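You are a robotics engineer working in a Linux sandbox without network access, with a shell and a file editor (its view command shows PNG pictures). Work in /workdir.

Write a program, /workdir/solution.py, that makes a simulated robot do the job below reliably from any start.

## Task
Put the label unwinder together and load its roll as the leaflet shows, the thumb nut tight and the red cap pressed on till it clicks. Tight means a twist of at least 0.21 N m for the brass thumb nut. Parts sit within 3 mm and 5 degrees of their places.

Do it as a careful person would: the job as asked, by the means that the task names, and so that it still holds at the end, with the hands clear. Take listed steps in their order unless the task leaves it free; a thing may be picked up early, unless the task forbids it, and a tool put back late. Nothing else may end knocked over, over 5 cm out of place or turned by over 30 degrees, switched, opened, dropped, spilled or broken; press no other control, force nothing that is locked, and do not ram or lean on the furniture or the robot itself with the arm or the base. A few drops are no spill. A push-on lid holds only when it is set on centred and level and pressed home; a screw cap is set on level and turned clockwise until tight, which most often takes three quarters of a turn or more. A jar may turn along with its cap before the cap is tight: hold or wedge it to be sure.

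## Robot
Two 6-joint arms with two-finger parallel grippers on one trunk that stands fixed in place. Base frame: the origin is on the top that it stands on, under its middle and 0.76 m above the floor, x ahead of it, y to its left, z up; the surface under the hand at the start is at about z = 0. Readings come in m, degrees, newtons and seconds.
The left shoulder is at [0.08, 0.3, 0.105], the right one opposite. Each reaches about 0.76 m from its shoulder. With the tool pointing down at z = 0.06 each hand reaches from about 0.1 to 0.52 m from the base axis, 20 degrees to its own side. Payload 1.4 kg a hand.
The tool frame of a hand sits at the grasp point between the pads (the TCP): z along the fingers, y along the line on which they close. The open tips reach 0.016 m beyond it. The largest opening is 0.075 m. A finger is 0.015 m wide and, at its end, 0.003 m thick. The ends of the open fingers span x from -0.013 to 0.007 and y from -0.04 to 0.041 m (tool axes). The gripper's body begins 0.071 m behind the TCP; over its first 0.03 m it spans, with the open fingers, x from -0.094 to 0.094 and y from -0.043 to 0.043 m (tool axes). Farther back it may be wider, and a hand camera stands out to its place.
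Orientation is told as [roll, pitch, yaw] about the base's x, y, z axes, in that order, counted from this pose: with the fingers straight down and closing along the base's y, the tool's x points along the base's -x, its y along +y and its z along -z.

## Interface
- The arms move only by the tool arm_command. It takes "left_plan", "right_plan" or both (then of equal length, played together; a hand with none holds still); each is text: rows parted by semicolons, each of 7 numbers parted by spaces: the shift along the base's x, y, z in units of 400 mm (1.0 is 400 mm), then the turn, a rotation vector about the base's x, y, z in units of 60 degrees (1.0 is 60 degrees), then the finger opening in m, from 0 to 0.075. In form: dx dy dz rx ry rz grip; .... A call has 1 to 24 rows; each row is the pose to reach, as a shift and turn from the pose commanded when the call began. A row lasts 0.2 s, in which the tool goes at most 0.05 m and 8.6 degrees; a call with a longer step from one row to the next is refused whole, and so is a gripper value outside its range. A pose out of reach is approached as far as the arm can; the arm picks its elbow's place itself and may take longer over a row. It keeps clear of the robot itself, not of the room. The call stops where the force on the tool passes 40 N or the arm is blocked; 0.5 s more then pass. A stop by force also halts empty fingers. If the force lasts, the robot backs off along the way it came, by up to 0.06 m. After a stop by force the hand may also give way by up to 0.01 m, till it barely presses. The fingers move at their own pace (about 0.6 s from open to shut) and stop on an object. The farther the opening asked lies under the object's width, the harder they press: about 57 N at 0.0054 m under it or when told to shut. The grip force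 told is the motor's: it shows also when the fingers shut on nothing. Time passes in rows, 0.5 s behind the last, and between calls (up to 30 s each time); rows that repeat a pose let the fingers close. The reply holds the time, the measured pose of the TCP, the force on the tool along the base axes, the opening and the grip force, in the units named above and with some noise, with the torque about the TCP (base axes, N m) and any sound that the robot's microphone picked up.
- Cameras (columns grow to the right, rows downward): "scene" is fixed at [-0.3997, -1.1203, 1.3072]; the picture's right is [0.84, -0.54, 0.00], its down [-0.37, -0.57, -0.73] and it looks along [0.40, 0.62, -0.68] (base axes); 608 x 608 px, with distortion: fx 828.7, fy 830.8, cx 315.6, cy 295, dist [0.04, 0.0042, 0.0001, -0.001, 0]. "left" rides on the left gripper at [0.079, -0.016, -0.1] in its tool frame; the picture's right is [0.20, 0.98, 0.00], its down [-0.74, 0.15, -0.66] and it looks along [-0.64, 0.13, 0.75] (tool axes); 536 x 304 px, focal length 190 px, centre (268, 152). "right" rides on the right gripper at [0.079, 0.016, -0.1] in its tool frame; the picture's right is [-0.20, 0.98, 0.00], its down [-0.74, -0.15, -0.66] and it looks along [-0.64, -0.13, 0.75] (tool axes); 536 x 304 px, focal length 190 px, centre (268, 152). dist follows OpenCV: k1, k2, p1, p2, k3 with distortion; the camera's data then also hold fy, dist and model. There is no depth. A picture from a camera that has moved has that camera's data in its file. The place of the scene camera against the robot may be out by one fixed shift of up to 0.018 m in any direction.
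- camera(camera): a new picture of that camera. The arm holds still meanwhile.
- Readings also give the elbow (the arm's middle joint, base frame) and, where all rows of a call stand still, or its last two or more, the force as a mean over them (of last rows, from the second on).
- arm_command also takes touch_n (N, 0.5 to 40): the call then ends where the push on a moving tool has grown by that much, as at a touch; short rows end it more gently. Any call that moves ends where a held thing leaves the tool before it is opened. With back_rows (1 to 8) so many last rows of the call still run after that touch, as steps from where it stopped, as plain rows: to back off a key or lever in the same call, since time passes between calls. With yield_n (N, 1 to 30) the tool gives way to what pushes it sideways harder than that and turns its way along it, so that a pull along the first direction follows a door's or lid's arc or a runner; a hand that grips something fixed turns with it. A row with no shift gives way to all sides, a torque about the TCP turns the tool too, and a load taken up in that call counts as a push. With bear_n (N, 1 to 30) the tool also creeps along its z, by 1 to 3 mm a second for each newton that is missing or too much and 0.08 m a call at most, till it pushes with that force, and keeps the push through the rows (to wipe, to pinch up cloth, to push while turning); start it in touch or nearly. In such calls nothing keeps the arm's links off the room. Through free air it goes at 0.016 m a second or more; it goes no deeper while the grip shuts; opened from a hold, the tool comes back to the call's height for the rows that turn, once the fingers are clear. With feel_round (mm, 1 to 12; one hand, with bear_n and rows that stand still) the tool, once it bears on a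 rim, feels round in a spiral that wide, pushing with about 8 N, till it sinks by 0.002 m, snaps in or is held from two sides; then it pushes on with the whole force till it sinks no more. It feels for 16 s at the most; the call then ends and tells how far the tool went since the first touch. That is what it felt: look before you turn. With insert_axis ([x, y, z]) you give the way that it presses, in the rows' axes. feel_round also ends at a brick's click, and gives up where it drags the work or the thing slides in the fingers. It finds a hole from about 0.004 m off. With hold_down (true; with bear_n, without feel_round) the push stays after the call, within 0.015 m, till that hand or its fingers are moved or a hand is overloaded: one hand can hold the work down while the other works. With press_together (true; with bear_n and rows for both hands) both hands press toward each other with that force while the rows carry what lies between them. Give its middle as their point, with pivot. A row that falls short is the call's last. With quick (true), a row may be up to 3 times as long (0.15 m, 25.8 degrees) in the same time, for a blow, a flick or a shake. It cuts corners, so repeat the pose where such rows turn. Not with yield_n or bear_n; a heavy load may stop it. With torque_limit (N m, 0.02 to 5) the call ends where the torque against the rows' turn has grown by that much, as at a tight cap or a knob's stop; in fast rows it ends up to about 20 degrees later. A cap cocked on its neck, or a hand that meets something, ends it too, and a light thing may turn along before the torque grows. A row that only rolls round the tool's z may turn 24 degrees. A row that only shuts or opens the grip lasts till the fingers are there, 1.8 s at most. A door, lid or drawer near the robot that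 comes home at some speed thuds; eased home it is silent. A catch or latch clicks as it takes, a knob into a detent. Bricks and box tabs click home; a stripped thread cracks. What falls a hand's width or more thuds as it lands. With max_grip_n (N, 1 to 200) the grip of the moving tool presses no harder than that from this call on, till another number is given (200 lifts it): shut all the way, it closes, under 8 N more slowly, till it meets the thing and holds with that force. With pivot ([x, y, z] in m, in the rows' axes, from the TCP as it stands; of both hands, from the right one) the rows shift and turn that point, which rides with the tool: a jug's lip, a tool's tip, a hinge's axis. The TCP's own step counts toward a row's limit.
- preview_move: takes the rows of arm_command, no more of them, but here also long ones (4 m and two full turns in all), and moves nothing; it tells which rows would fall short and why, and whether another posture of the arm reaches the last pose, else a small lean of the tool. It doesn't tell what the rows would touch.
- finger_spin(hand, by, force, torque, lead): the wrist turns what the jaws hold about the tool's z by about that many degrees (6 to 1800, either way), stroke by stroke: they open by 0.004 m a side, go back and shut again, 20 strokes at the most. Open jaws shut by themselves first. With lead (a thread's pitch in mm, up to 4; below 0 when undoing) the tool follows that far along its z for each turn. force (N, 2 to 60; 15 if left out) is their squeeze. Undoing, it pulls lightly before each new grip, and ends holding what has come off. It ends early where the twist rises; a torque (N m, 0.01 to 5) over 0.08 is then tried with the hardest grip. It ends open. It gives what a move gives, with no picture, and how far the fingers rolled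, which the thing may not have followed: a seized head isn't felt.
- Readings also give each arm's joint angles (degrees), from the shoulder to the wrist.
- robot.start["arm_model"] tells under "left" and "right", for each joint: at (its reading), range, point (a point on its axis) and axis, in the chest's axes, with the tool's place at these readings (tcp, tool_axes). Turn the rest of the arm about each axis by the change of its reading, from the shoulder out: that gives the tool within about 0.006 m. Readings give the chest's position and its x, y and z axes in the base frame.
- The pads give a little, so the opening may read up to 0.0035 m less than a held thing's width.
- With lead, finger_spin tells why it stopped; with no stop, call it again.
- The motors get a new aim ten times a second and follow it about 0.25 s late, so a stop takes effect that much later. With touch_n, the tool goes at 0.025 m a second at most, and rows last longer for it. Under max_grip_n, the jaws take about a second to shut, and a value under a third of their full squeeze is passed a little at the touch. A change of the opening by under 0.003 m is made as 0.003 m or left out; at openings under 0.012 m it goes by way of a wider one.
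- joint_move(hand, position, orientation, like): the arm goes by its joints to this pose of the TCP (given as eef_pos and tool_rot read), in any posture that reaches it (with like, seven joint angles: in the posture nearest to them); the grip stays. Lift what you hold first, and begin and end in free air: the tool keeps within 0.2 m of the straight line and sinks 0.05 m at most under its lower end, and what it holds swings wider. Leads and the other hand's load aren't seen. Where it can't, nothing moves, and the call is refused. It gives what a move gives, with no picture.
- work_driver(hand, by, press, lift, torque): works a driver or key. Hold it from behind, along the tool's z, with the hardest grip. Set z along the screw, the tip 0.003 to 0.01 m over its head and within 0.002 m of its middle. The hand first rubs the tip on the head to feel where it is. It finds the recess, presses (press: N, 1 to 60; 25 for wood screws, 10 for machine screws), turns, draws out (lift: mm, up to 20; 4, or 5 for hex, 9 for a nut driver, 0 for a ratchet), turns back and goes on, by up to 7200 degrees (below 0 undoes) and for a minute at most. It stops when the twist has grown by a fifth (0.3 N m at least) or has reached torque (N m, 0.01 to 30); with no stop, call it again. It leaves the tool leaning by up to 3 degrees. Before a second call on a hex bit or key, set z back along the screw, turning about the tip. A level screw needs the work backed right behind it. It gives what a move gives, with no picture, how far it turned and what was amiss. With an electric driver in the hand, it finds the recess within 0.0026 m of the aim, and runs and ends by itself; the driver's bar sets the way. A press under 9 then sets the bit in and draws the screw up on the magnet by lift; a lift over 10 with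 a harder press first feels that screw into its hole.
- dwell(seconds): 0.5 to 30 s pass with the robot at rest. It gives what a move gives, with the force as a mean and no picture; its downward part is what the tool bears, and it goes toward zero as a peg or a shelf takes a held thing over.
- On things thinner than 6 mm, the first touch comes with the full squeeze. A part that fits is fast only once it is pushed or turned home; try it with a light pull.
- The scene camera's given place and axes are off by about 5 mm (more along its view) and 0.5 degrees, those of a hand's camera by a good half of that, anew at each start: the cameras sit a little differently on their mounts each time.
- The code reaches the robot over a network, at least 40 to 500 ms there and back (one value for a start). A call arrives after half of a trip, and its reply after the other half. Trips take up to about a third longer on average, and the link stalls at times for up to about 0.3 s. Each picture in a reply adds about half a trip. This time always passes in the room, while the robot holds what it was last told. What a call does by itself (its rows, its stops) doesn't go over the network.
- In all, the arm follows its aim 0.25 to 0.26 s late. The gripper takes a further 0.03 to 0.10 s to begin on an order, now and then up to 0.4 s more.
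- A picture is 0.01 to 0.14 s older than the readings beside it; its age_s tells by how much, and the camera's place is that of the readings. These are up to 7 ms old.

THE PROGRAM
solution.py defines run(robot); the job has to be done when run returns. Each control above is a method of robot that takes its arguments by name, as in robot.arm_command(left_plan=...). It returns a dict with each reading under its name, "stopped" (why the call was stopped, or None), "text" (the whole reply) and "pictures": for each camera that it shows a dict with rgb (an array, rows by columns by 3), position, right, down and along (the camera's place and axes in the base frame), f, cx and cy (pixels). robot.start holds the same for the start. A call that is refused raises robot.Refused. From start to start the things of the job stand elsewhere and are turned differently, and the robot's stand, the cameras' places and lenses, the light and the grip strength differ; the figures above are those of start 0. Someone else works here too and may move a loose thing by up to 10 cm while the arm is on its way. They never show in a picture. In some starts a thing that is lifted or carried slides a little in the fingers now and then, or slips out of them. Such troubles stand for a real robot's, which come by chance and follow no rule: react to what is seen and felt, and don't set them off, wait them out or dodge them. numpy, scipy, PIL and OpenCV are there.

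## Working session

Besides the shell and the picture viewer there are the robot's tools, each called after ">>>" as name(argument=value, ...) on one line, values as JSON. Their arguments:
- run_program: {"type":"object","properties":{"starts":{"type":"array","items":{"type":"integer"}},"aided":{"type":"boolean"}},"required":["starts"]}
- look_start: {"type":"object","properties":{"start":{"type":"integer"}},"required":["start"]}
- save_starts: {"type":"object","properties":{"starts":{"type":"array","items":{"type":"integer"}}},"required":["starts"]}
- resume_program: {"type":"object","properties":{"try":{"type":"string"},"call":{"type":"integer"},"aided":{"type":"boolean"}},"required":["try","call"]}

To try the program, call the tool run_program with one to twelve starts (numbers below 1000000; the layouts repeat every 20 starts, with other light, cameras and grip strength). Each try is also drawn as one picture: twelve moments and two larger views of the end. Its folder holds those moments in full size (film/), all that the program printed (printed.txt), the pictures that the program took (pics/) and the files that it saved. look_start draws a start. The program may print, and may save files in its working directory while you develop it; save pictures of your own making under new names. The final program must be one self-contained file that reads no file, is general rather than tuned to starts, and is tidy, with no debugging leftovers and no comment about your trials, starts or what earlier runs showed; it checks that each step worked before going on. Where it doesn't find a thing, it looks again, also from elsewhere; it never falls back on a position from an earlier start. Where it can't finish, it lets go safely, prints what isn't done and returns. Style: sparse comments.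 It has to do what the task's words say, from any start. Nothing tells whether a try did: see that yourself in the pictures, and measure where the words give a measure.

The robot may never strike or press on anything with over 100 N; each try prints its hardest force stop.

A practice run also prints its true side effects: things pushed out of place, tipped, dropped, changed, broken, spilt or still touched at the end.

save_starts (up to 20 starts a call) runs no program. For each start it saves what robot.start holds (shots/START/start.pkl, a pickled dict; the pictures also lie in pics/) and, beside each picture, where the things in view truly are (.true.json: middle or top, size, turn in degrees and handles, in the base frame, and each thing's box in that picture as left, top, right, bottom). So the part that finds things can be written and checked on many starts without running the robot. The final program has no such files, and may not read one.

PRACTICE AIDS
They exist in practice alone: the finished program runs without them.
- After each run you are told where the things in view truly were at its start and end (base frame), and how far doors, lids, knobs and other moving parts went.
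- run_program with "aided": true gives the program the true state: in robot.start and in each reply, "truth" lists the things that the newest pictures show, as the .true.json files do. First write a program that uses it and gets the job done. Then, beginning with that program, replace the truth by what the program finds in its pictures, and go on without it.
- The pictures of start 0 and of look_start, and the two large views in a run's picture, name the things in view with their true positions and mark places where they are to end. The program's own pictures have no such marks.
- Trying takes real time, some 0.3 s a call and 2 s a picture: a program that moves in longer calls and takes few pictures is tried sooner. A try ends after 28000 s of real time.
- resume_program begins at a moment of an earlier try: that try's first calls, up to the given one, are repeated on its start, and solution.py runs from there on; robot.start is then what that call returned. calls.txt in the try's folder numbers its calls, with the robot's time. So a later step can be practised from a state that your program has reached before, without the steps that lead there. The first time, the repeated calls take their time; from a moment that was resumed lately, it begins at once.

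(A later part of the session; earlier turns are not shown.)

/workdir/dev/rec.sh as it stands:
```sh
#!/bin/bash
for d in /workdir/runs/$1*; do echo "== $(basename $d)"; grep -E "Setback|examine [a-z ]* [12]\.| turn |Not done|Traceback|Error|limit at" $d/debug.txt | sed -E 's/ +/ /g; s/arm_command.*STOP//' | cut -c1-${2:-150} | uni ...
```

>>> run_program(starts=[18,24,10,9,19,3], aided=true)

```text
start 18: the program ran to its end; ended at 1157 s after 541 calls; force stops 0; side effects: none; picture: runs/029_start18/film.png
truly, at the start (base frame, m): unwinder base middle [0.285, -0.255, 0.053], turned 104.0 degrees; brake collar middle [0.388, -0.524, 0.01], turned -97.0 degrees; blue hub flange middle [0.269, 0.145, 0.017], turned -90.0 degrees; blank label roll middle [0.477, -0.54, 0.025], turned -97.0 degrees; orange top flange middle [0.397, 0.145, 0.013], turned -90.0 degrees; guide roller middle [0.472, -0.625, 0.029], turned -97.0 degrees; brass thumb nut middle [0.403, -0.607, 0.012], turned -97.0 degrees; red post cap middle [0.347, -0.585, 0.012], turned -97.0 degrees; left end divider middle [0.495, 0.294, 0.045], turned -91.0 degrees; status card middle [0.238, -0.785, 0.033], turned -90.0 degrees; flange tray middle [0.333, 0.145, 0.005], turned -90.0 degrees; in-progress sign stand middle [0.299, -0.785, 0.026], turned -90.0 degrees; unwinder parts tray middle [0.417, -0.573, 0.01], turned -97.0 degrees; tall carton middle [0.367, 0.545, 0.143], turned -97.0 degrees; status card middle [0.652, 0.179, 0.033], turned -91.0 degrees; status card middle [0.438, -0.785, 0.033], turned -90.0 degrees
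truly, at the end (base frame, m): unwinder base middle [0.285, -0.255, 0.053], turned 104.0 degrees; brake collar middle [0.388, -0.523, 0.01], turned -97.0 degrees; blue hub flange middle [0.269, 0.145, 0.017], turned -90.0 degrees; blank label roll middle [0.476, -0.539, 0.025], turned -97.0 degrees; orange top flange middle [0.394, 0.145, 0.013], turned -90.0 degrees; guide roller middle [0.289, -0.184, 0.051], turned 136.0 degrees; brass thumb nut middle [0.502, -0.786, 0.011], turned 107.0 degrees; red post cap middle [0.288, -0.184, 0.086], turned -6.0 degrees; flange tray middle [0.333, 0.145, 0.005], turned -90.0 degrees; left end divider middle [0.495, 0.294, 0.045], turned -91.0 degrees; status card middle [0.652, 0.179, 0.033], turned -91.0 degrees; unwinder parts tray middle [0.417, -0.571, 0.01], turned -97.0 degrees; pending sign stand middle [0.713, 0.178, 0.026], turned -91.0 degrees; status card middle [0.238, -0.785, 0.033], turned -90.0 degrees; in-progress sign stand middle [0.299, -0.785, 0.026], turned -90.0 degrees; label unwinder leaflet middle [0.591, -0.231, 0.133], turned -89.0 degrees
guide roller attempts 1 calls 200
red cap attempts 2 calls 385
thumb nut attempts 6 calls 541

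start 24: the program ran to its end; ended at 1527 s after 742 calls; force stops 0; side effects: unwinder nut was dropped, not set down; picture: runs/029_start24/film.png
truly, at the start (base frame, m): unwinder base middle [0.299, -0.199, 0.053], turned -167.0 degrees; brake collar middle [0.232, -0.518, 0.01], turned -106.0 degrees; blue hub flange middle [0.3, 0.146, 0.017], turned -95.0 degrees; blank label roll middle [0.317, -0.547, 0.025], turned -106.0 degrees; orange top flange middle [0.428, 0.134, 0.013], turned -95.0 degrees; guide roller middle [0.299, -0.63, 0.029], turned -106.0 degrees; brass thumb nut middle [0.234, -0.601, 0.012], turned -106.0 degrees; red post cap middle [0.183, -0.571, 0.012], turned -106.0 degrees; left end divider middle [0.445, 0.294, 0.045], turned -91.0 degrees; label unwinder leaflet middle [0.545, -0.216, 0.133], turned -89.0 degrees; flange tray middle [0.364, 0.14, 0.005], turned -95.0 degrees; status card middle [0.602, 0.179, 0.033], turned -91.0 degrees; tall carton middle [0.317, 0.545, 0.143], turned -97.0 degrees; pending sign stand middle [0.663, 0.178, 0.026], turned -91.0 degrees; flat carton middle [0.623, 0.506, 0.053], turned -100.0 degrees; unwinder parts tray middle [0.253, -0.571, 0.01], turned -106.0 degrees
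truly, at the end (base frame, m): unwinder base middle [0.299, -0.199, 0.053], turned -167.0 degrees; brake collar middle [0.265, -0.548, 0.01], turned -112.0 degrees; blue hub flange middle [0.3, 0.146, 0.017], turned -95.0 degrees; blank label roll middle [0.32, -0.571, 0.025], turned -110.0 degrees; orange top flange middle [0.428, 0.134, 0.013], turned -95.0 degrees; guide roller middle [0.228, -0.196, 0.051], turned 66.0 degrees; brass thumb nut middle [0.233, -0.602, 0.012], turned -57.0 degrees; red post cap middle [0.228, -0.196, 0.086], turned -42.0 degrees; unwinder parts tray middle [0.254, -0.59, 0.01], turned -108.0 degrees; status card middle [0.188, -0.785, 0.033], turned -90.0 degrees; in-progress sign stand middle [0.249, -0.785, 0.026], turned -90.0 degrees; left end divider middle [0.445, 0.294, 0.045], turned -91.0 degrees; status card middle [0.388, -0.785, 0.033], turned -90.0 degrees; tall carton middle [0.317, 0.545, 0.143], turned -97.0 degrees; flange tray middle [0.364, 0.14, 0.005], turned -95.0 degrees; done sign stand middle [0.449, -0.785, 0.026], turned -90.0 degrees
guide roller attempts 3 calls 210
red cap attempts 5 calls 485
thumb nut attempts 2 calls 742

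start 10: the program ran to its end; ended at 1238 s after 550 calls; force stops 0; side effects: none; picture: runs/029_start10/film.png
truly, at the start (base frame, m): unwinder base middle [0.252, -0.131, 0.053], turned -160.0 degrees; brake collar middle [0.313, -0.488, 0.01], turned -99.0 degrees; blue hub flange middle [0.246, 0.133, 0.017], turned -87.0 degrees; blank label roll middle [0.401, -0.507, 0.025], turned -99.0 degrees; orange top flange middle [0.374, 0.14, 0.013], turned -87.0 degrees; guide roller middle [0.393, -0.592, 0.029], turned -99.0 degrees; brass thumb nut middle [0.325, -0.571, 0.012], turned -99.0 degrees; red post cap middle [0.27, -0.548, 0.012], turned -99.0 degrees; left end divider middle [0.495, 0.344, 0.045], turned -91.0 degrees; unwinder parts tray middle [0.341, -0.538, 0.01], turned -99.0 degrees; flange tray middle [0.31, 0.137, 0.005], turned -87.0 degrees; status card middle [0.238, -0.735, 0.033], turned -90.0 degrees; in-progress sign stand middle [0.299, -0.735, 0.026], turned -90.0 degrees; status card middle [0.652, 0.229, 0.033], turned -91.0 degrees; tall carton middle [0.367, 0.595, 0.143], turned -97.0 degrees; pending sign stand middle [0.713, 0.228, 0.026], turned -91.0 degrees
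truly, at the end (base frame, m): unwinder base middle [0.252, -0.131, 0.053], turned -160.0 degrees; brake collar middle [0.317, -0.482, 0.01], turned -97.0 degrees; blue hub flange middle [0.246, 0.133, 0.017], turned -87.0 degrees; blank label roll middle [0.41, -0.48, 0.025], turned -97.0 degrees; orange top flange middle [0.374, 0.14, 0.013], turned -87.0 degrees; guide roller middle [0.182, -0.135, 0.051], turned 89.0 degrees; brass thumb nut middle [0.326, -0.573, 0.012], turned -56.0 degrees; red post cap middle [0.181, -0.136, 0.086], turned -152.0 degrees; unwinder parts tray middle [0.347, -0.53, 0.01], turned -98.0 degrees; status card middle [0.238, -0.735, 0.033], turned -90.0 degrees; in-progress sign stand middle [0.299, -0.735, 0.026], turned -90.0 degrees; status card middle [0.438, -0.735, 0.033], turned -90.0 degrees; flange tray middle [0.31, 0.137, 0.005], turned -87.0 degrees; done sign stand middle [0.499, -0.735, 0.026], turned -90.0 degrees; left end divider middle [0.495, 0.344, 0.045], turned -91.0 degrees; tall carton middle [0.367, 0.595, 0.143], turned -97.0 degrees
guide roller attempts 2 calls 179
red cap attempts 3 calls 360
thumb nut attempts 2 calls 550

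start 9: the program ran to its end; ended at 439 s after 151 calls; force stops 0; side effects: none; picture: runs/029_start9/film.png
truly, at the start (base frame, m): unwinder base middle [0.231, -0.199, 0.053], turned 12.0 degrees; brake collar middle [0.255, -0.513, 0.01], turned -77.0 degrees; blue hub flange middle [0.314, 0.151, 0.017], turned -91.0 degrees; blank label roll middle [0.344, -0.498, 0.025], turned -77.0 degrees; orange top flange middle [0.442, 0.15, 0.013], turned -91.0 degrees; guide roller middle [0.367, -0.58, 0.029], turned -77.0 degrees; brass thumb nut middle [0.297, -0.586, 0.012], turned -77.0 degrees; red post cap middle [0.237, -0.584, 0.012], turned -77.0 degrees; left end divider middle [0.445, 0.344, 0.045], turned -91.0 degrees; label unwinder leaflet middle [0.52, -0.163, 0.133], turned -94.0 degrees; flange tray middle [0.378, 0.151, 0.005], turned -91.0 degrees; status card middle [0.602, 0.229, 0.033], turned -91.0 degrees; pending sign stand middle [0.663, 0.228, 0.026], turned -91.0 degrees; unwinder parts tray middle [0.299, -0.549, 0.01], turned -77.0 degrees; tall carton middle [0.317, 0.595, 0.143], turned -97.0 degrees; flat carton middle [0.623, 0.556, 0.053], turned -100.0 degrees
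truly, at the end (base frame, m): unwinder base middle [0.239, -0.283, 0.053], turned 11.0 degrees; brake collar middle [0.255, -0.513, 0.01], turned -77.0 degrees; blue hub flange middle [0.314, 0.151, 0.017], turned -91.0 degrees; blank label roll middle [0.344, -0.498, 0.025], turned -77.0 degrees; orange top flange middle [0.442, 0.15, 0.013], turned -91.0 degrees; guide roller middle [0.368, -0.344, 0.011], turned 58.0 degrees; brass thumb nut middle [0.297, -0.585, 0.012], turned -77.0 degrees; red post cap middle [0.237, -0.584, 0.012], turned -77.0 degrees; left end divider middle [0.445, 0.344, 0.045], turned -91.0 degrees; flange tray middle [0.378, 0.151, 0.005], turned -91.0 degrees; tall carton middle [0.317, 0.595, 0.143], turned -97.0 degrees; label unwinder leaflet middle [0.521, -0.163, 0.133], turned -94.0 degrees; status card middle [0.602, 0.229, 0.033], turned -91.0 degrees; pending sign stand middle [0.663, 0.228, 0.026], turned -91.0 degrees
guide roller attempts 6 calls 151

start 19: the program ran to its end; ended at 591 s after 247 calls; force stops 0; side effects: none; picture: runs/029_start19/film.png
truly, at the start (base frame, m): unwinder base middle [0.211, -0.051, 0.053], turned 38.0 degrees; brake collar middle [0.224, -0.345, 0.01], turned -89.0 degrees; blue hub flange middle [0.241, 0.334, 0.017], turned -105.0 degrees; blank label roll middle [0.314, -0.348, 0.025], turned -89.0 degrees; orange top flange middle [0.365, 0.3, 0.013], turned -105.0 degrees; guide roller middle [0.321, -0.432, 0.029], turned -89.0 degrees; brass thumb nut middle [0.251, -0.424, 0.012], turned -89.0 degrees; red post cap middle [0.192, -0.41, 0.012], turned -89.0 degrees; unwinder parts tray middle [0.26, -0.389, 0.01], turned -89.0 degrees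; flange tray middle [0.303, 0.317, 0.005], turned -105.0 degrees; in-progress sign stand middle [0.249, -0.585, 0.026], turned -90.0 degrees; status card middle [0.188, -0.585, 0.033], turned -90.0 degrees; status card middle [0.388, -0.585, 0.033], turned -90.0 degrees; done sign stand middle [0.449, -0.585, 0.026], turned -90.0 degrees; left end divider middle [0.445, 0.494, 0.045], turned -91.0 degrees; status card middle [0.602, 0.379, 0.033], turned -91.0 degrees
truly, at the end (base frame, m): unwinder base middle [0.211, -0.051, 0.053], turned 38.0 degrees; brake collar middle [0.224, -0.345, 0.01], turned -89.0 degrees; blue hub flange middle [0.241, 0.334, 0.017], turned -105.0 degrees; blank label roll middle [0.314, -0.348, 0.025], turned -89.0 degrees; orange top flange middle [0.365, 0.3, 0.013], turned -105.0 degrees; guide roller middle [0.17, 0.065, 0.011], turned -20.0 degrees; brass thumb nut middle [0.251, -0.424, 0.012], turned -89.0 degrees; red post cap middle [0.192, -0.41, 0.012], turned -89.0 degrees; unwinder parts tray middle [0.26, -0.389, 0.01], turned -89.0 degrees; status card middle [0.188, -0.585, 0.033], turned -90.0 degrees; in-progress sign stand middle [0.249, -0.585, 0.026], turned -90.0 degrees; status card middle [0.388, -0.585, 0.033], turned -90.0 degrees; done sign stand middle [0.449, -0.585, 0.026], turned -90.0 degrees; flange tray middle [0.303, 0.317, 0.005], turned -105.0 degrees; label unwinder leaflet middle [0.51, -0.063, 0.133], turned -92.0 degrees; spare lane divider middle [0.465, -0.675, 0.045], turned -90.0 degrees
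guide roller attempts 6 calls 247

start 3: the program ran to its end; ended at 1436 s after 626 calls; force stops 0; side effects: none; picture: runs/029_start3/film.png
truly, at the start (base frame, m): unwinder base middle [0.188, -0.141, 0.053], turned -14.0 degrees; brake collar middle [0.378, -0.515, 0.01], turned -83.0 degrees; blue hub flange middle [0.289, 0.188, 0.017], turned -84.0 degrees; blank label roll middle [0.468, -0.509, 0.025], turned -83.0 degrees; orange top flange middle [0.416, 0.202, 0.013], turned -84.0 degrees; guide roller middle [0.483, -0.593, 0.029], turned -83.0 degrees; brass thumb nut middle [0.412, -0.591, 0.012], turned -83.0 degrees; red post cap middle [0.353, -0.583, 0.012], turned -83.0 degrees; left end divider middle [0.495, 0.344, 0.045], turned -91.0 degrees; flange tray middle [0.353, 0.195, 0.005], turned -84.0 degrees; status card middle [0.238, -0.735, 0.033], turned -90.0 degrees; unwinder parts tray middle [0.418, -0.555, 0.01], turned -83.0 degrees; in-progress sign stand middle [0.299, -0.735, 0.026], turned -90.0 degrees; status card middle [0.652, 0.229, 0.033], turned -91.0 degrees; tall carton middle [0.367, 0.595, 0.143], turned -97.0 degrees; pending sign stand middle [0.713, 0.228, 0.026], turned -91.0 degrees
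truly, at the end (base frame, m): unwinder base middle [0.188, -0.141, 0.053], turned -14.0 degrees; brake collar middle [0.377, -0.515, 0.01], turned -83.0 degrees; blue hub flange middle [0.289, 0.188, 0.017], turned -84.0 degrees; blank label roll middle [0.466, -0.509, 0.025], turned -83.0 degrees; orange top flange middle [0.416, 0.202, 0.013], turned -84.0 degrees; guide roller middle [0.249, -0.177, 0.051], turned -1.0 degrees; brass thumb nut middle [0.411, -0.594, 0.012], turned 115.0 degrees; red post cap middle [0.47, -0.38, 0.012], turned 123.0 degrees; unwinder parts tray middle [0.416, -0.556, 0.01], turned -83.0 degrees; status card middle [0.438, -0.735, 0.033], turned -90.0 degrees; done sign stand middle [0.499, -0.735, 0.026], turned -90.0 degrees; in-progress sign stand middle [0.299, -0.735, 0.026], turned -90.0 degrees; flange tray middle [0.353, 0.195, 0.005], turned -84.0 degrees; status card middle [0.238, -0.735, 0.033], turned -90.0 degrees; spare lane divider middle [0.515, -0.825, 0.045], turned -90.0 degrees; status card middle [0.638, -0.735, 0.033], turned -90.0 degrees
guide roller attempts 1 calls 146
red cap attempts 6 calls 491
thumb nut attempts 1 calls 626
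```

```bash
cd /workdir/dev; for s in 9 19; do ./rec.sh 029_start$s 125; done; ./rec.sh 029_start3 125 | grep -v roller | head -40
```

```text
== 029_start9
Setback: TEST DROP guide roller.
#68 examine guide roller 1.69 [ 360.4 -345.5 9.9] [ 0.84 -0.54 0.01] true ([0.368, -0.344, 0.011], 90)
#76 examine guide roller 1.61 [ 359.9 -345.7 11.1] [-0.85 0.53 -0.01] true ([0.368, -0.344, 0.011], 90)
Setback: the guide roller cannot be turned upright.
#85 examine guide roller 1.67 [ 360.1 -346.1 9.3] [ 0.84 -0.54 0. ] true ([0.368, -0.344, 0.011], 90)
#93 examine guide roller 1.70 [ 359.4 -345.3 12.1] [-0.85 0.53 -0.01] true ([0.368, -0.344, 0.011], 90)
Setback: the guide roller cannot be turned upright.
#103 examine guide roller 1.72 [ 359.9 -345.9 9.1] [ 0.84 -0.54 0.03] true ([0.368, -0.344, 0.011], 90)
#111 examine guide roller 1.61 [ 359.2 -345.5 11.5] [-0.84 0.54 -0.02] true ([0.368, -0.344, 0.011], 90)
Setback: the guide roller cannot be turned upright.
#120 examine guide roller 1.69 [ 360.2 -346.1 8.9] [ 0.84 -0.54 0. ] true ([0.368, -0.344, 0.011], 90)
#128 examine guide roller 1.52 [ 359.2 -346.3 11.7] [-0.84 0.54 -0.04] true ([0.368, -0.344, 0.011], 90)
Setback: the guide roller cannot be turned upright.
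#137 examine guide roller 1.78 [ 360. -346.2 9.6] [ 0.85 -0.53 0.02] true ([0.368, -0.344, 0.011], 90)
#145 examine guide roller 1.64 [ 359. -345.7 11.9] [-0.85 0.53 0. ] true ([0.368, -0.344, 0.011], 90)
Setback: the guide roller cannot be turned upright.
== 029_start19
Setback: TEST DROP guide roller.
#63 examine guide roller 1.60 [358.1 -33.2 25.1] [-0.62 0.72 0.31] true ([0.384, -0.025, 0.011], 90)
#72 examine guide roller 1.17 [367.9 -25.7 12.9] [-0.42 0.91 0.02] true ([0.384, -0.025, 0.011], 90)
#78 turn right -0.0 0.0 [0.16 0.06 0. ] -75.0
#111 examine guide roller 1.34 [165.3 63.6 11.1] [ 0.99 -0.01 0.15] true ([0.177, 0.061, 0.011], 90)
#121 examine guide roller 1.54 [163.4 61.3 11.5] [ 1. -0.01 0. ] true ([0.177, 0.061, 0.011], 90)
#127 turn left -34.0 55.74 [0.18 0.065 0. ] 60.0
Setback: the guide roller could not be set down.
Setback: no hand pose to fit the guide roller.
#171 examine guide roller 1.73 [153.1 57.6 17. ] [ 0.92 -0.39 -0.07] true ([0.17, 0.064, 0.011], 90)
#181 examine guide roller 1.53 [156.4 64. 11.1] [-0.9 0.44 -0.01] true ([0.17, 0.064, 0.011], 90)
#187 turn left -14.0 61.32 [0.16 0.06 0. ] 75.0
Setback: the left arm was held up.
Setback: no hand pose to fit the guide roller.
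#221 examine guide roller 1.21 [153.6 60.1 15.6] [-0.33 -0.94 -0.01] true ([0.17, 0.065, 0.011], 90)
#230 examine guide roller 1.53 [155.6 63.5 10.7] [ 0.34 0.94 -0.02] true ([0.17, 0.065, 0.011], 90)
#236 turn left -34.0 55.01 [0.18 0.064 0. ] 60.0
Setback: the fingers did not get down round the guide roller.
== 029_start3
#78 turn right -34.0 55.63 [ 0.28 -0.316 0. ] 60.0
Setback: TEST DROP red cap.
#172 examine red cap 1.64 [ 367.9 -565.2 17.4] [0.01 0.02 1. ] true ([0.373, -0.577, 0.012], 0)
#180 examine red cap 1.60 [ 368.7 -567.6 13.2] [ 0. -0. 1.] true ([0.373, -0.577, 0.012], 0)
Setback: TEST DROP red cap.
#201 examine red cap 1.12 [ 414.7 -611.3 9.8] [-0.08 0.68 -0.73] true ([0.464, -0.38, 0.012], 90)
#223 examine red cap 1.20 [ 530.9 -593.3 17.7] [-0.69 -0.1 -0.72] true ([0.464, -0.38, 0.012], 90)
#239 examine red cap 1.10 [-61. -3. 20.7] [-0.42 -0.91 0.09] true ([0.464, -0.38, 0.012], 90)
#251 examine red cap 1.14 [-54.9 6.4 15.6] [-0.96 -0.26 -0. ] true ([0.464, -0.38, 0.012], 90)
#262 turn right -34.0 47.9 [ 0.28 -0.316 0. ] 75.0
Setback: the right arm was held up.
#271 examine red cap 1.26 [20.2 50.4 6.9] [0.91 0.41 0.02] true ([0.464, -0.38, 0.012], 90)
#293 examine red cap 1.13 [ 326.6 -472.8 12. ] [-0.11 0.66 -0.75] true ([0.464, -0.38, 0.012], 90)
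#316 examine red cap 1.23 [ 530.9 -595.7 17.7] [-0.68 -0.09 -0.73] true ([0.464, -0.38, 0.012], 90)
Setback: the red cap was not found.
#392 examine red cap 1.33 [ 529.6 -622.1 10.2] [-0.41 0.64 -0.65] true ([0.464, -0.38, 0.012], 90)
#399 examine red cap 1.26 [ 530.7 -597.7 18.2] [-0.71 -0.06 -0.71] true ([0.464, -0.38, 0.012], 90)
Setback: the red cap was not found.
Setback: TEST DROP thumb nut.
#514 examine thumb nut 1.87 [ 357.7 -322. 14.1] [-0.08 0.01 1. ] true ([0.365, -0.333, 0.008], 180)
#522 examine thumb nut 1.75 [ 359.1 -321.2 9.8] [ 0.01 0.05 -1. ] true ([0.365, -0.333, 0.008], 180)
#525 turn right 47.9 -34.0 [ 0.28 -0.316 0. ] 60.0
#554 examine thumb nut 1.40 [ 287. -318. 19.3] [-0.6 -0.8 0.04] true ([0.297, -0.329, 0.014], 90)
#562 examine thumb nut 1.53 [ 290.2 -318.8 15.2] [-0.54 -0.84 0. ] true ([0.297, -0.329, 0.014], 90)
#564 turn right -34.0 47.65 [ 0.3 -0.276 0. ] 60.0
#593 examine thumb nut 1.86 [ 293.5 -279.7 15. ] [-0.02 -0.01 1. ] true ([0.305, -0.29, 0.008], 0)
#601 examine thumb nut 1.65 [ 298.4 -280.1 8.4] [-0.01 0. 1. ] true ([0.305, -0.29, 0.008], 0)
```

```bash
cd /workdir/dev && ls && wc -l a_core.py b_vision.py c_find.py d_hand.py e_job.py f_run.py z_dev.py && cat mk.sh x0.py
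```

```text
a_core.py
b_vision.py
ba.py
brief.sh
c_find.py
caselib.py
cases
d_hand.py
dimfit.py
e1.py
e2.py
e3.py
e4.py
e_job.py
ed.py
exp_lib.py
f_run.py
kin.py
lg.py
mk.sh
mkcases.py
mkstate.py
mont.py
off.py
old
par.sh
pic.py
prev1.pkl
prev2.pkl
reach.py
reach2.py
rec.sh
replay.py
rs.py
seg.sh
sn.py
snaps
sum.sh
t1.py
t10.py
t11.py
t12.py
t13.py
t14.py
t15.py
t16.py
t17.py
t18.py
t2.py
t20.py
t21.py
t22.py
t23.py
t24.py
t25.py
t26.py
t27.py
t28.py
t29.py
t3.py
t30.py
t31.py
t32.py
t33.py
t34.py
t35.py
t36.py
t37.py
t4.py
t5.py
t6.py
t7.py
t8.py
t9.py
vis.py
x0.py
x1.py
x10.py
x11.py
x12.py
x13.py
x2.py
x3.py
x4.py
x5.py
x6.py
x7.py
x8.py
x9.py
z_dev.py
zoom.py
   208 a_core.py
   338 b_vision.py
   174 c_find.py
   209 d_hand.py
   272 e_job.py
   688 f_run.py
   106 z_dev.py
  1995 total
#!/bin/bash
cd /workdir/dev && cat a_core.py b_vision.py c_find.py d_hand.py e_job.py f_run.py z_dev.py "$@" > ../solution.py && python3 -m py_compile ../solution.py && rm -rf ../__pycache__


def experiment(robot):
    Job(robot).run()
```

```bash
cd /workdir/dev && cat a_core.py
```

```text
"""Assembles the label unwinder: collar, blue flange, roll, orange flange, thumb nut, roller, cap.

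The arms' readings are off by degrees, so every hand picture feeds one filter that tracks the joint
errors, the camera mounts and the places of all things from their edges.
"""
from collections import namedtuple
from contextlib import suppress
from itertools import islice, product

import cv2
import numpy as np
from scipy.ndimage import gaussian_filter1d, maximum_filter
from scipy.spatial import ConvexHull
from scipy.spatial.transform import Rotation

MM = 0.001
DEG = np.pi / 180
UP = np.array([0.0, 0.0, 1.0])
JOINTS = [0, 1, 3, 4, 5, 6]

PLATE_HALF = np.array([0.1, 0.06])
PLATE_TOP = 0.014
TRAY_FLOOR = 0.004
TRAY_RIM = 0.019
SPINDLE = np.array([-0.035, 0.0, 0.107])
POST = np.array([0.0688, -0.0204, 0.087])
FOOT_TOP = 0.026
# The hands keep in front of this slope between the trays, where the leaflet leans.
LEAFLET_X, LEAFLET_SLOPE = 0.4, 0.73
# This far to the side of the parts they keep above the signs.
SIGN_DISTANCE, SIGN_HEIGHT = 0.085, 0.065


class Setback(Exception):
    """A step that did not work."""


def rot(vector):
    return cv2.Rodrigues(np.asarray(vector, float))[0]


def rotvec(matrix):
    return Rotation.from_matrix(matrix).as_rotvec()


def frame(position=(0, 0, 0), axes=None):
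    pose = np.eye(4)
    pose[:3, 3] = position
    if axes is not None:
        pose[:3, :3] = axes
    return pose


def inverse(pose):
    return frame(-pose[:3, 3] @ pose[:3, :3], pose[:3, :3].T)


def apply(pose, points):
    return np.asarray(points) @ pose[:3, :3].T + pose[:3, 3]


def about(point, vector):
    axes = rot(vector)
    return frame(point - axes @ point, axes)


def unit(vectors):
    return vectors / (np.linalg.norm(vectors, axis=-1, keepdims=True) + 1e-12)


def heading(angle):
    return np.array([np.cos(angle), np.sin(angle), 0.0])


def wrap(angle):
    return (angle + np.pi) % (2 * np.pi) - np.pi


def tool_axes(yaw, lean=0.0, roll=0.0):
    """Fingers down, their tips leaning towards the heading yaw."""
    return rot(UP * yaw) @ rot([0, -lean, 0]) @ rot([roll, 0, 0]) @ np.diag([-1.0, 1.0, -1.0])


class Belief:
    """One Gaussian over all that is estimated."""

    def __init__(self):
        self.mean = np.zeros(0)
        self.cov = np.zeros((0, 0))

    def add(self, sigma, mean=0.0):
        old, new = len(self.mean), len(sigma)
        self.mean = np.pad(self.mean, (0, new))
        self.cov = np.pad(self.cov, (0, new))
        index = np.arange(old, old + new)
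        self.reset(index, mean, sigma)
        return index

    def reset(self, index, mean, sigma):
        self.mean[index] = mean
        self.cov[index, :] = 0
        self.cov[:, index] = 0
        self.cov[index, index] = np.square(sigma)

    def loosen(self, index, sigma):
        self.cov[index, index] += np.square(sigma)

    def fade(self, index, keep, sigma):
        self.mean[index] *= keep
        self.cov[index, :] *= keep[:, None]
        self.cov[:, index] *= keep
        self.loosen(index, sigma * np.sqrt(1 - keep ** 2))

    def sigma(self, index):
        return np.sqrt(self.cov[index, index])


class Chain:
    """The arm's nominal kinematics."""

    def __init__(self, start, side):
        model = start["arm_model"][side]
        chest = frame(start["chest position"], np.array(start["chest axes"], float).T)
        self.zero = np.array(model["at"])[JOINTS] * DEG
        self.limits = np.array(model["range"])[JOINTS] * DEG
        self.points = apply(chest, np.array(model["point"])[JOINTS])
        self.axes = unit(np.array(model["axis"])[JOINTS] @ chest[:3, :3].T)
        self.tool = chest @ frame(model["tcp"], rot(rotvec(np.array(model["tool_axes"]).T)))
        self.root = self.points[0] * [1, 1, 0]

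    def forward(self, angles):
        pose, points, axes = np.eye(4), [], []
        for point, axis, change in zip(self.points, self.axes, angles - self.zero):
            points.append(apply(pose, point))
            axes.append(pose[:3, :3] @ axis)
            pose = pose @ about(point, axis * change)
        return pose @ self.tool, np.array(points), np.array(axes)

    def polar(self, position):
        offset = position[:2] - self.root[:2]
        return np.hypot(*offset), np.arctan2(offset[1], offset[0])

    def solve(self, goal, margin=3 * DEG):
        """Joint angles for the pose, and whether they reach it with that margin to the joints' limits."""
        bearing = self.polar(goal[:3, 3])[1]
        yaw = np.arctan2(-goal[0, 1], goal[1, 1])
        angles = np.array([bearing * self.axes[0, 2], 0.3, 1.4, 1.3, np.pi / 2, wrap(yaw - bearing) * self.axes[5, 2]])
        low, high = self.limits[:, 0] + margin, self.limits[:, 1] - margin
        low[2] = 20 * DEG
        for _ in range(10):
            pose, points, axes = self.forward(angles)
            error = np.r_[goal[:3, 3] - pose[:3, 3], rotvec(goal[:3, :3] @ pose[:3, :3].T)]
            if np.abs(error).max() < 5e-4:
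                return angles, True
            jacobian = np.vstack([np.cross(axes, pose[:3, 3] - points).T, axes.T])
            step = np.linalg.solve(jacobian.T @ jacobian + 1e-6 * np.eye(6), jacobian.T @ error)
            angles = np.clip(angles + step / max(1.0, np.abs(step).max() / 0.5), low, high)
        return angles, False


class Posture:
    """A read tool pose with the joint axes about which its errors act."""

    def __init__(self, chain, angles, read):
        self.angles, self.read = angles, read
        _, self.points, self.axes = chain.forward(angles)
        weight_at = apply(read, [-0.04, 0, -0.12])
        self.levers = np.sum(self.axes * np.cross(weight_at - self.points, -UP), axis=1)


class ArmErrors:
    """The arm's stand, joint offsets, sag under gravity and play, and the camera's mount."""

    PLAY = np.array([0.1, 0.06, 0.05, 0.06, 0.06, 0.1]) * DEG

    def __init__(self, belief, side):
        self.belief = belief
        sign = 1.0 if side == "right" else -1.0
        along = [-0.6431, -0.133 * sign, 0.7542]
        right = [-0.2026 * sign, 0.9793, 0.0]
        axes = rot(rotvec(np.array([right, np.cross(along, right), along]).T))
        self.nominal_mount = frame([0.0786 + 0.0004 * sign, 0.0162 * sign, -0.1004], axes)
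        self.offset = belief.add(np.array([0.4, 0.6, 0.5, 2.2, 1.5, 2.0]) * DEG,
                                 np.array([0, 0.4, 0, 0.5, 0, 0]) * DEG)
        self.sag = belief.add(np.array([0, 1, 1, 5, 3, 0]) * DEG, np.array([0, 0.6, 0.3, 2, 0, 0]) * DEG)
        self.play = belief.add(self.PLAY)
        self.mount = belief.add([1.6 * MM] * 3 + [0.3 * DEG] * 3)
        self.stand = belief.add([15 * MM, 5 * MM, 2 * MM, 0.3 * DEG, 0.3 * DEG], [0, 0, 0, 0, -0.5 * DEG])
        self.index = np.r_[self.offset, self.sag, self.play, self.mount, self.stand]
        self.last_angles = None

    def moved_to(self, angles):
        if self.last_angles is not None:
            keep = 0.9 * np.exp(-np.abs(angles - self.last_angles) / (10 * DEG))
            self.belief.fade(self.play, keep, self.PLAY)
        self.last_angles = angles

    def tool(self, posture, x):
        pose = frame(x[self.stand[:3]]) @ about(posture.points[0], np.r_[x[self.stand[3:]], 0])
        errors = x[self.offset] + x[self.play] + x[self.sag] * posture.levers
        for point, axis, error in zip(posture.points, posture.axes, errors):
            pose = pose @ about(point, axis * error)
        return pose @ posture.read

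    def camera(self, x):
        """The camera in the tool frame."""
        shift, turn = x[self.mount[:3]], x[self.mount[3:]]
        return frame(self.nominal_mount[:3, 3] + shift, rot(turn) @ self.nominal_mount[:3, :3])
```

```bash
cd /workdir/dev && cat b_vision.py
```

```text
class Outline:
    """Points on a thing's edges. Polarity 1 is brighter inside, -1 darker inside, 0 either."""

    def __init__(self):
        self.pieces = []

    def add(self, points, tangents, polarity=0, bias=0.2):
        count = len(points)
        self.pieces.append((points, unit(np.broadcast_to(tangents, (count, 3))), np.full(count, polarity),
                            np.full(count, bias), np.full(count, len(self.pieces))))

    def line(self, start, end, step=2 * MM, **kind):
        start, end = np.asarray(start, float), np.asarray(end, float)
        count = max(2, int(np.linalg.norm(end - start) / step))
        self.add(start + np.outer((np.arange(count) + 0.5) / count, end - start), end - start, **kind)

    def arc(self, centre, radius, middle=0.0, half=np.pi, **kind):
        count = int(np.clip(2 * half * radius / (1.5 * MM), 10, 72))
        angles = middle + half * (2 * (np.arange(count) + 0.5) / count - 1)
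        radial = np.c_[np.cos(angles), np.sin(angles), np.zeros(count)]
        self.add(centre + radius * radial, np.cross(UP, radial), **kind)

    def cylinder(self, radius, low, high, eye):
        facing = np.arctan2(eye[1], eye[0])
        half = np.arccos(min(1.0, radius / max(np.hypot(*eye[:2]), 1e-6)))
        near_end, far_end = (high * UP, low * UP) if eye[2] > low else (low * UP, high * UP)
        side_shows = high - low > 5 * MM or (high - low) * np.hypot(*unit(eye)[:2]) > 2.7 * MM
        if abs(unit(eye - near_end)[2]) > 0.15 and not low < eye[2] < high:
            self.arc(near_end, radius, facing + np.pi, np.pi - half)
        if half > 0.3:
            self.arc(near_end, radius, facing, half, bias=0.4 if side_shows else 0.8)
        if half > 0.3 and side_shows:
            self.arc(far_end, radius, facing, half, bias=0.4)
            margin = min(2 * MM, (high - low) / 4)
            for sign in (1, -1):
                side = radius * heading(facing + sign * half)
                self.line(side + (low + margin) * UP, side + (high - margin) * UP, bias=0.3)

    def arrays(self):
        return [np.concatenate(column) for column in zip(*self.pieces)]


class Thing:
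    """A rigid thing that lies in the room, sits on another thing or is held by a hand."""

    centre = np.zeros(3)

    def __init__(self, belief, name):
        self.belief, self.name = belief, name
        self.index = belief.add(np.zeros(6))
        self.parent, self.anchor, self.may_have_fallen = None, None, False
        self.lost, self.only_seen_from, self.seen_by = True, None, set()

    def put(self, anchor, shift, tilt=0.0, spin=0.0, parent=None):
        self.parent, self.anchor = parent, anchor
        self.lost, self.only_seen_from, self.seen_by = False, None, set()
        variances = np.square([np.broadcast_to(shift, 3), [tilt, tilt, spin]]) @ np.square(anchor[:3, :3])
        self.belief.reset(self.index, 0.0, np.sqrt(variances).ravel())

    def lose(self, place):
        self.put(frame(place * [1, 1, 0]), 0.0)
        self.lost = True

    def local(self, x):
        return self.anchor @ frame(x[self.index[:3]], rot(x[self.index[3:]]))

    def pose(self, x=None):
        x = self.belief.mean if x is None else x
        return self.local(x) if self.parent is None else self.parent.pose(x) @ self.local(x)

    def position(self):
        return self.pose()[:3, 3]

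    def middle(self):
        return apply(self.pose(), self.centre)

    def confirmed(self, hand=None):
        return not self.lost and (hand.side in self.seen_by if hand else bool(self.seen_by))

    def variables(self):
        return np.r_[self.index, self.parent.index] if isinstance(self.parent, Thing) else self.index


class Part(Thing):
    """Coaxial cylinders (radius, bottom, top), the widest first, with the origin in the middle of the underside."""

    def __init__(self, belief, name, sections, bore, tint, seat, tilts=(), gripped=0, blind=False):
        super().__init__(belief, name)
        self.tint, self.seat, self.tilts, self.bore, self.blind = tint, seat, tilts, bore * MM, blind
        self.sections = np.array(sections) * MM
        self.solids = [(np.zeros(2), *section) for section in self.sections]
        self.radius, self.height = self.sections[0, 0], self.sections[:, 2].max()
        self.centre, self.reversible = self.height / 2 * UP, len(sections) == 1
        self.width, self.grip_bottom = 2 * self.sections[gripped, 0], self.sections[gripped, 1] if gripped else 0.0
        self.home, self.taken_from = None, None

    def attitudes(self, spacing):
        """The ways in which it can rest, upright first. From one to the next its ends shift by the spacing."""
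        ways, step = [np.eye(3)], spacing / max(self.height / 2, 0.7 * self.radius)
        for tilt in self.tilts:
            span = step if tilt == 180 else np.pi if tilt == 90 and self.reversible else 2 * np.pi
            ways += [rot(UP * yaw) @ rot([0, tilt * DEG, 0]) for yaw in np.arange(0, span, step)]
        return ways

    def spot(self, pose=None):
        """The point under its middle that is level with its lowest point."""
        pose = self.pose() if pose is None else pose
        rise, sections = pose[2, 2], self.sections
        lowest = (sections[:, 1:] * rise - sections[:, :1] * np.sqrt(max(0.0, 1 - rise ** 2))).min()
        return np.r_[apply(pose, self.centre)[:2], pose[2, 3] + lowest]

    def span(self, tool):
        """Its extent between the fingers of a tool at that pose."""
        along = abs(self.pose()[:3, 2] @ tool[:3, 1])
        ends, rims = self.sections[:, 1:] * along, self.sections[:, :1] * np.sqrt(max(0.0, 1 - along ** 2))
        return (ends + rims).max() - (ends - rims).min() if along > 0.6 else self.width

    def foot(self):
        """Where its underside is if it stands straight."""
        return self.middle() - self.centre

    def resting(self, spot, axes):
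        return frame(spot - self.spot(frame(axes=axes)), axes)

    def upright(self):
        return self.pose()[2, 2] > 0.7

    def looks_right(self, colour, bleached=False):
        """Whether the colours' ratios of red and of blue to green fit the part, perhaps bleached by glare."""
        ratios = np.log((colour[..., [0, 2]] + 5) / (colour[..., [1]] + 5))
        low, high = np.array(self.tint).T
        if bleached:
            low, high = np.minimum(low, -0.1), np.maximum(high, 0.1)
        return ((ratios > low) & (ratios < high)).all(axis=-1)

    def outline(self, eye):
        outline = Outline()
        for section in self.sections:
            outline.cylinder(*section, eye)
        steepness = unit(eye - self.centre)[2]
        if steepness < -0.35 or (steepness > 0.35 and not self.blind):
            outline.arc(self.height * (steepness > 0) * UP, self.bore, polarity=-np.sign(steepness), bias=0.4)
        return outline


class Base(Thing):
    solids = [(SPINDLE[:2], 3.8 * MM, PLATE_TOP, SPINDLE[2]),
              (POST[:2], 8 * MM, PLATE_TOP, FOOT_TOP),
              (POST[:2], 2.8 * MM, FOOT_TOP, POST[2])]
    corners = np.c_[PLATE_HALF * [[-1, -1], [1, -1], [1, 1], [-1, 1]], np.full(4, PLATE_TOP)]

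    def outline(self, eye):
        outline = Outline()
        for start, end in zip(self.corners, np.roll(self.corners, -1, axis=0)):
            side_shows = (eye - start) @ np.cross(end - start, UP) > 0
            outline.line(start, end, step=3 * MM, polarity=1, bias=0.4 if side_shows else 0.12)
        return outline

    def at(self, peg, height):
        return apply(self.pose(), np.r_[peg[:2], height])

    def distance(self, points):
        """How far the points lie outside the plate."""
        outside = np.abs(apply(inverse(self.pose()), points)[..., :2]) - PLATE_HALF
        return np.linalg.norm(np.maximum(outside, 0), axis=-1)

    def gap_to_plate(self, points):
        local = apply(inverse(self.pose()), points)
        return np.maximum((np.abs(local[:, :2]) - PLATE_HALF).max(axis=1), local[:, 2] - PLATE_TOP)


FINGER = np.array([[x, y, z] for x, z, thick in [(-7, 12, 2), (5, 12, 2), (8, 5, 3), (-15, 1, 3), (9, -25, 9),
                                                 (10, -66, 25), (-62, -66, 25)] for y in (0, thick)]) * MM
FINGER_FACES = ConvexHull(FINGER).equations


def behind_cylinder(points, eye, axis, radius, low, high):
    """Whether the sight lines from the points to the eye pass through an upright cylinder."""
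    ray = eye - points
    rise = np.where(np.abs(ray[:, 2]) < 1e-9, 1e-9, ray[:, 2])
    ends = np.sort(np.c_[low - points[:, 2], high - points[:, 2]] / rise[:, None], axis=1)
    first, last = np.maximum(ends[:, 0], 0), np.minimum(ends[:, 1], 1)
    offset = points[:, :2] - axis
    nearest = np.clip(-np.sum(offset * ray[:, :2], axis=1) / np.sum(ray[:, :2] ** 2, axis=1), first, last)
    return (first < last) & (np.linalg.norm(offset + nearest[:, None] * ray[:, :2], axis=1) < radius)


def behind_fingers(points, eye, opening, margin):
    """The same for the two fingers, in the tool frame."""
    hidden = np.zeros(len(points), bool)
    for sign in (1, -1):
        start, end = (np.atleast_2d(p) * [1, sign, 1] - [0, opening / 2, 0] for p in (points, eye))
        out_start, out_end = (p @ FINGER_FACES[:, :3].T + FINGER_FACES[:, 3] - margin for p in (start, end))
        cross = out_start / (out_start - out_end + 1e-12)
        enter = np.where(out_start > 0, np.where(out_end > 0, 2, cross), 0).max(axis=1)
        leave = np.where(out_end > 0, cross, 1).min(axis=1)
        hidden |= enter < leave
    return hidden


class Shot:
    """A hand camera's picture with the readings that go with it."""

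    BODY_ROW = 228

    def __init__(self, picture, hand):
        self.hand, self.opening, self.of_interest = hand, hand.opening, 1.0
        self.rgb = np.asarray(picture["rgb"], np.float32)
        self.focal, self.centre = picture["f"], np.array([picture["cx"], picture["cy"]], float)
        axes = rot(rotvec(np.array([picture[key] for key in ("right", "down", "along")]).T))
        read = frame(picture["position"], axes) @ inverse(hand.errors.nominal_mount)
        self.posture = Posture(hand.chain, hand.angles, read)

    def camera(self, x):
        return self.hand.errors.tool(self.posture, x) @ self.hand.errors.camera(x)

    def view(self, thing, x):
        """The thing's pose in the camera's frame."""
        if thing.parent is self.hand:
            return inverse(self.hand.errors.camera(x)) @ thing.local(x)
        return inverse(self.camera(x)) @ thing.pose(x)

    def pixels(self, points):
        return points[..., :2] / np.maximum(points[..., 2:], 1e-3) * self.focal + self.centre

    def sample(self, pixels, image=None):
        grid = (pixels - 0.5).astype(np.float32)
        return cv2.remap(self.rgb if image is None else image, grid[..., 0], grid[..., 1], cv2.INTER_LINEAR,
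                         borderMode=cv2.BORDER_REPLICATE)

    def clear(self, points, x, margin=2 * MM):
        """Whether points in the camera's frame are in the picture and not behind the hand."""
        pixels = self.pixels(points)
        inside = (points[:, 2] > 0.02) & (pixels > 2.5).all(axis=1) & (pixels[:, 0] < self.rgb.shape[1] - 2.5)
        mount = self.hand.errors.camera(x)
        return inside & (pixels[:, 1] < self.BODY_ROW) & ~behind_fingers(
            apply(mount, points), mount[:3, 3], self.opening, margin)

    def covers(self, point, x):
        return self.clear(apply(inverse(self.camera(x)), [point]), x)[0]

    def find_edges(self, pixels, normals, polarity, reach):
        """Offsets along the normals to the likeliest edges, and their strengths."""
        step = 0.5
        along = np.arange(-np.ceil(reach) - 2, np.ceil(reach) + 2.1, step)
        grid = pixels[:, None] + along[:, None] * normals[:, None]
        sideways = normals[:, None, ::-1] * [-1, 1]
        profile = sum(self.sample(grid + k * sideways) for k in (-1, 0, 1)) / 3
        slope = gaussian_filter1d(profile, 1.3, axis=1, order=1, mode="nearest") / step
        strength = np.where(polarity[:, None] == 0, np.sqrt(np.mean(slope ** 2, axis=2)),
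                            -polarity[:, None] * slope.mean(axis=2))
        middle = strength[:, 1:-1]
        peak = (middle >= strength[:, :-2]) & (middle > strength[:, 2:]) & (np.abs(along[1:-1]) <= reach + 0.5)
        rating = np.where(peak, middle * np.exp(-(along[1:-1] / reach) ** 2), 0)
        rows, best = np.arange(len(pixels)), rating.argmax(axis=1) + 1
        before, top, after = (strength[rows, best + k] for k in (-1, 0, 1))
        offset = along[best] + step * np.clip((before - after) / (2 * (before - 2 * top + after) - 1e-9), -1, 1)
        return offset, np.where(rating.max(axis=1) > 0, top, 0)


class Trace:
    """A thing's visible edge points in one picture and where the picture has them."""

    def __init__(self, shot, thing, others, x, reach):
        self.shot, self.thing = shot, thing
        view = shot.view(thing, x)
        columns = thing.outline(inverse(view)[:3, 3]).arrays()
        points = apply(view, columns[0])
        seen = shot.clear(points, x, -0.7 * MM if thing.parent is shot.hand else 2 * MM)
        for other in others:
            to_other = inverse(shot.view(other, x))
            grow = -0.3 * MM if thing in (other, other.parent) else 1.2 * MM
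            for axis, radius, low, high in other.solids:
                seen &= ~behind_cylinder(apply(to_other, points), to_other[:3, 3], axis, radius + grow,
                                         low + 0.2 * MM, high - 0.2 * MM)
        self.share = seen.mean()
        self.points, tangents, polarity, self.bias, self.group = (column[seen] for column in columns)
        pixels = shot.pixels(points[seen])
        direction = unit(shot.pixels(apply(view, self.points + tangents * 1e-4)) - pixels)
        self.normals = direction[:, ::-1] * [-1, 1]
        offset, self.strength = (shot.find_edges(pixels, self.normals, polarity, reach) if seen.any()
                                 else np.zeros((2, 0)))
        self.found = pixels + offset[:, None] * self.normals

    def misses(self, x):
        pixels = self.shot.pixels(apply(self.shot.view(self.thing, x), self.points))
        return np.sum((self.found - pixels) * self.normals, axis=1)

    def support(self, x):
        """The share of the visible points that lie on an edge."""
        good = (np.abs(self.misses(x)) < 0.9) & (self.strength > 2)
        return good.mean() if len(good) >= 12 else 0.0

    def normal_equations(self, x, index, reach):
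        misses = self.misses(x)
        jacobian = np.zeros((len(misses), len(index)))
        for column, variable in enumerate(index):
            nudged = x.copy()
            nudged[variable] += 1e-6
            jacobian[:, column] = (misses - self.misses(nudged)) / 1e-6
        variance = 0.3 ** 2 + (2.5 / np.maximum(self.strength, 0.1)) ** 2 + (reach / 8) ** 2
        weight = (self.strength > 1.5) / variance / (1 + (misses / max(0.6, reach / 3)) ** 2)
        table = np.c_[jacobian, misses]
        moments = table.T @ (table * weight[:, None])
        for group in np.unique(self.group):
            # All points of one edge share an unknown bias, which is taken out here.
            rows = self.group == group
            total = weight[rows] @ table[rows]
            moments -= np.outer(total, total) / (weight[rows].sum() + 1 / self.bias[rows][0] ** 2)
        return moments[:-1, :-1], moments[:-1, -1]


class Fit:
    """The update of the belief that fits a thing's outline to a picture."""

    def __init__(self, belief, shot, thing, others, reach, guess=None):
        self.belief = belief
        index = np.r_[shot.hand.errors.index, thing.variables()]
        prior, x = belief.cov[np.ix_(index, index)], belief.mean if guess is None else guess
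        reaches = [reach]
        while reaches[-1] > 1.6:
            reaches.append(max(1.5, reaches[-1] * 0.65))
        for reach in reaches + [1.5]:
            self.trace = Trace(shot, thing, others, x, reach)
            for _ in range(2):
                information, pull = self.trace.normal_equations(x, index, reach)
                pull = pull + information @ (x - belief.mean)[index]
                shrink = np.linalg.inv(np.eye(len(index)) + information @ prior)
                x = belief.mean + belief.cov[:, index] @ shrink @ pull
        self.x = x
        self.cov = belief.cov - belief.cov[:, index] @ shrink @ information @ belief.cov[index]
        self.surprise = float(np.sqrt(max(0.0, (shrink @ pull) @ prior @ (shrink @ pull))))
        self.support, self.share = self.trace.support(x), self.trace.share

    def accept(self):
        self.belief.mean, self.belief.cov = self.x.copy(), (self.cov + self.cov.T) / 2
```

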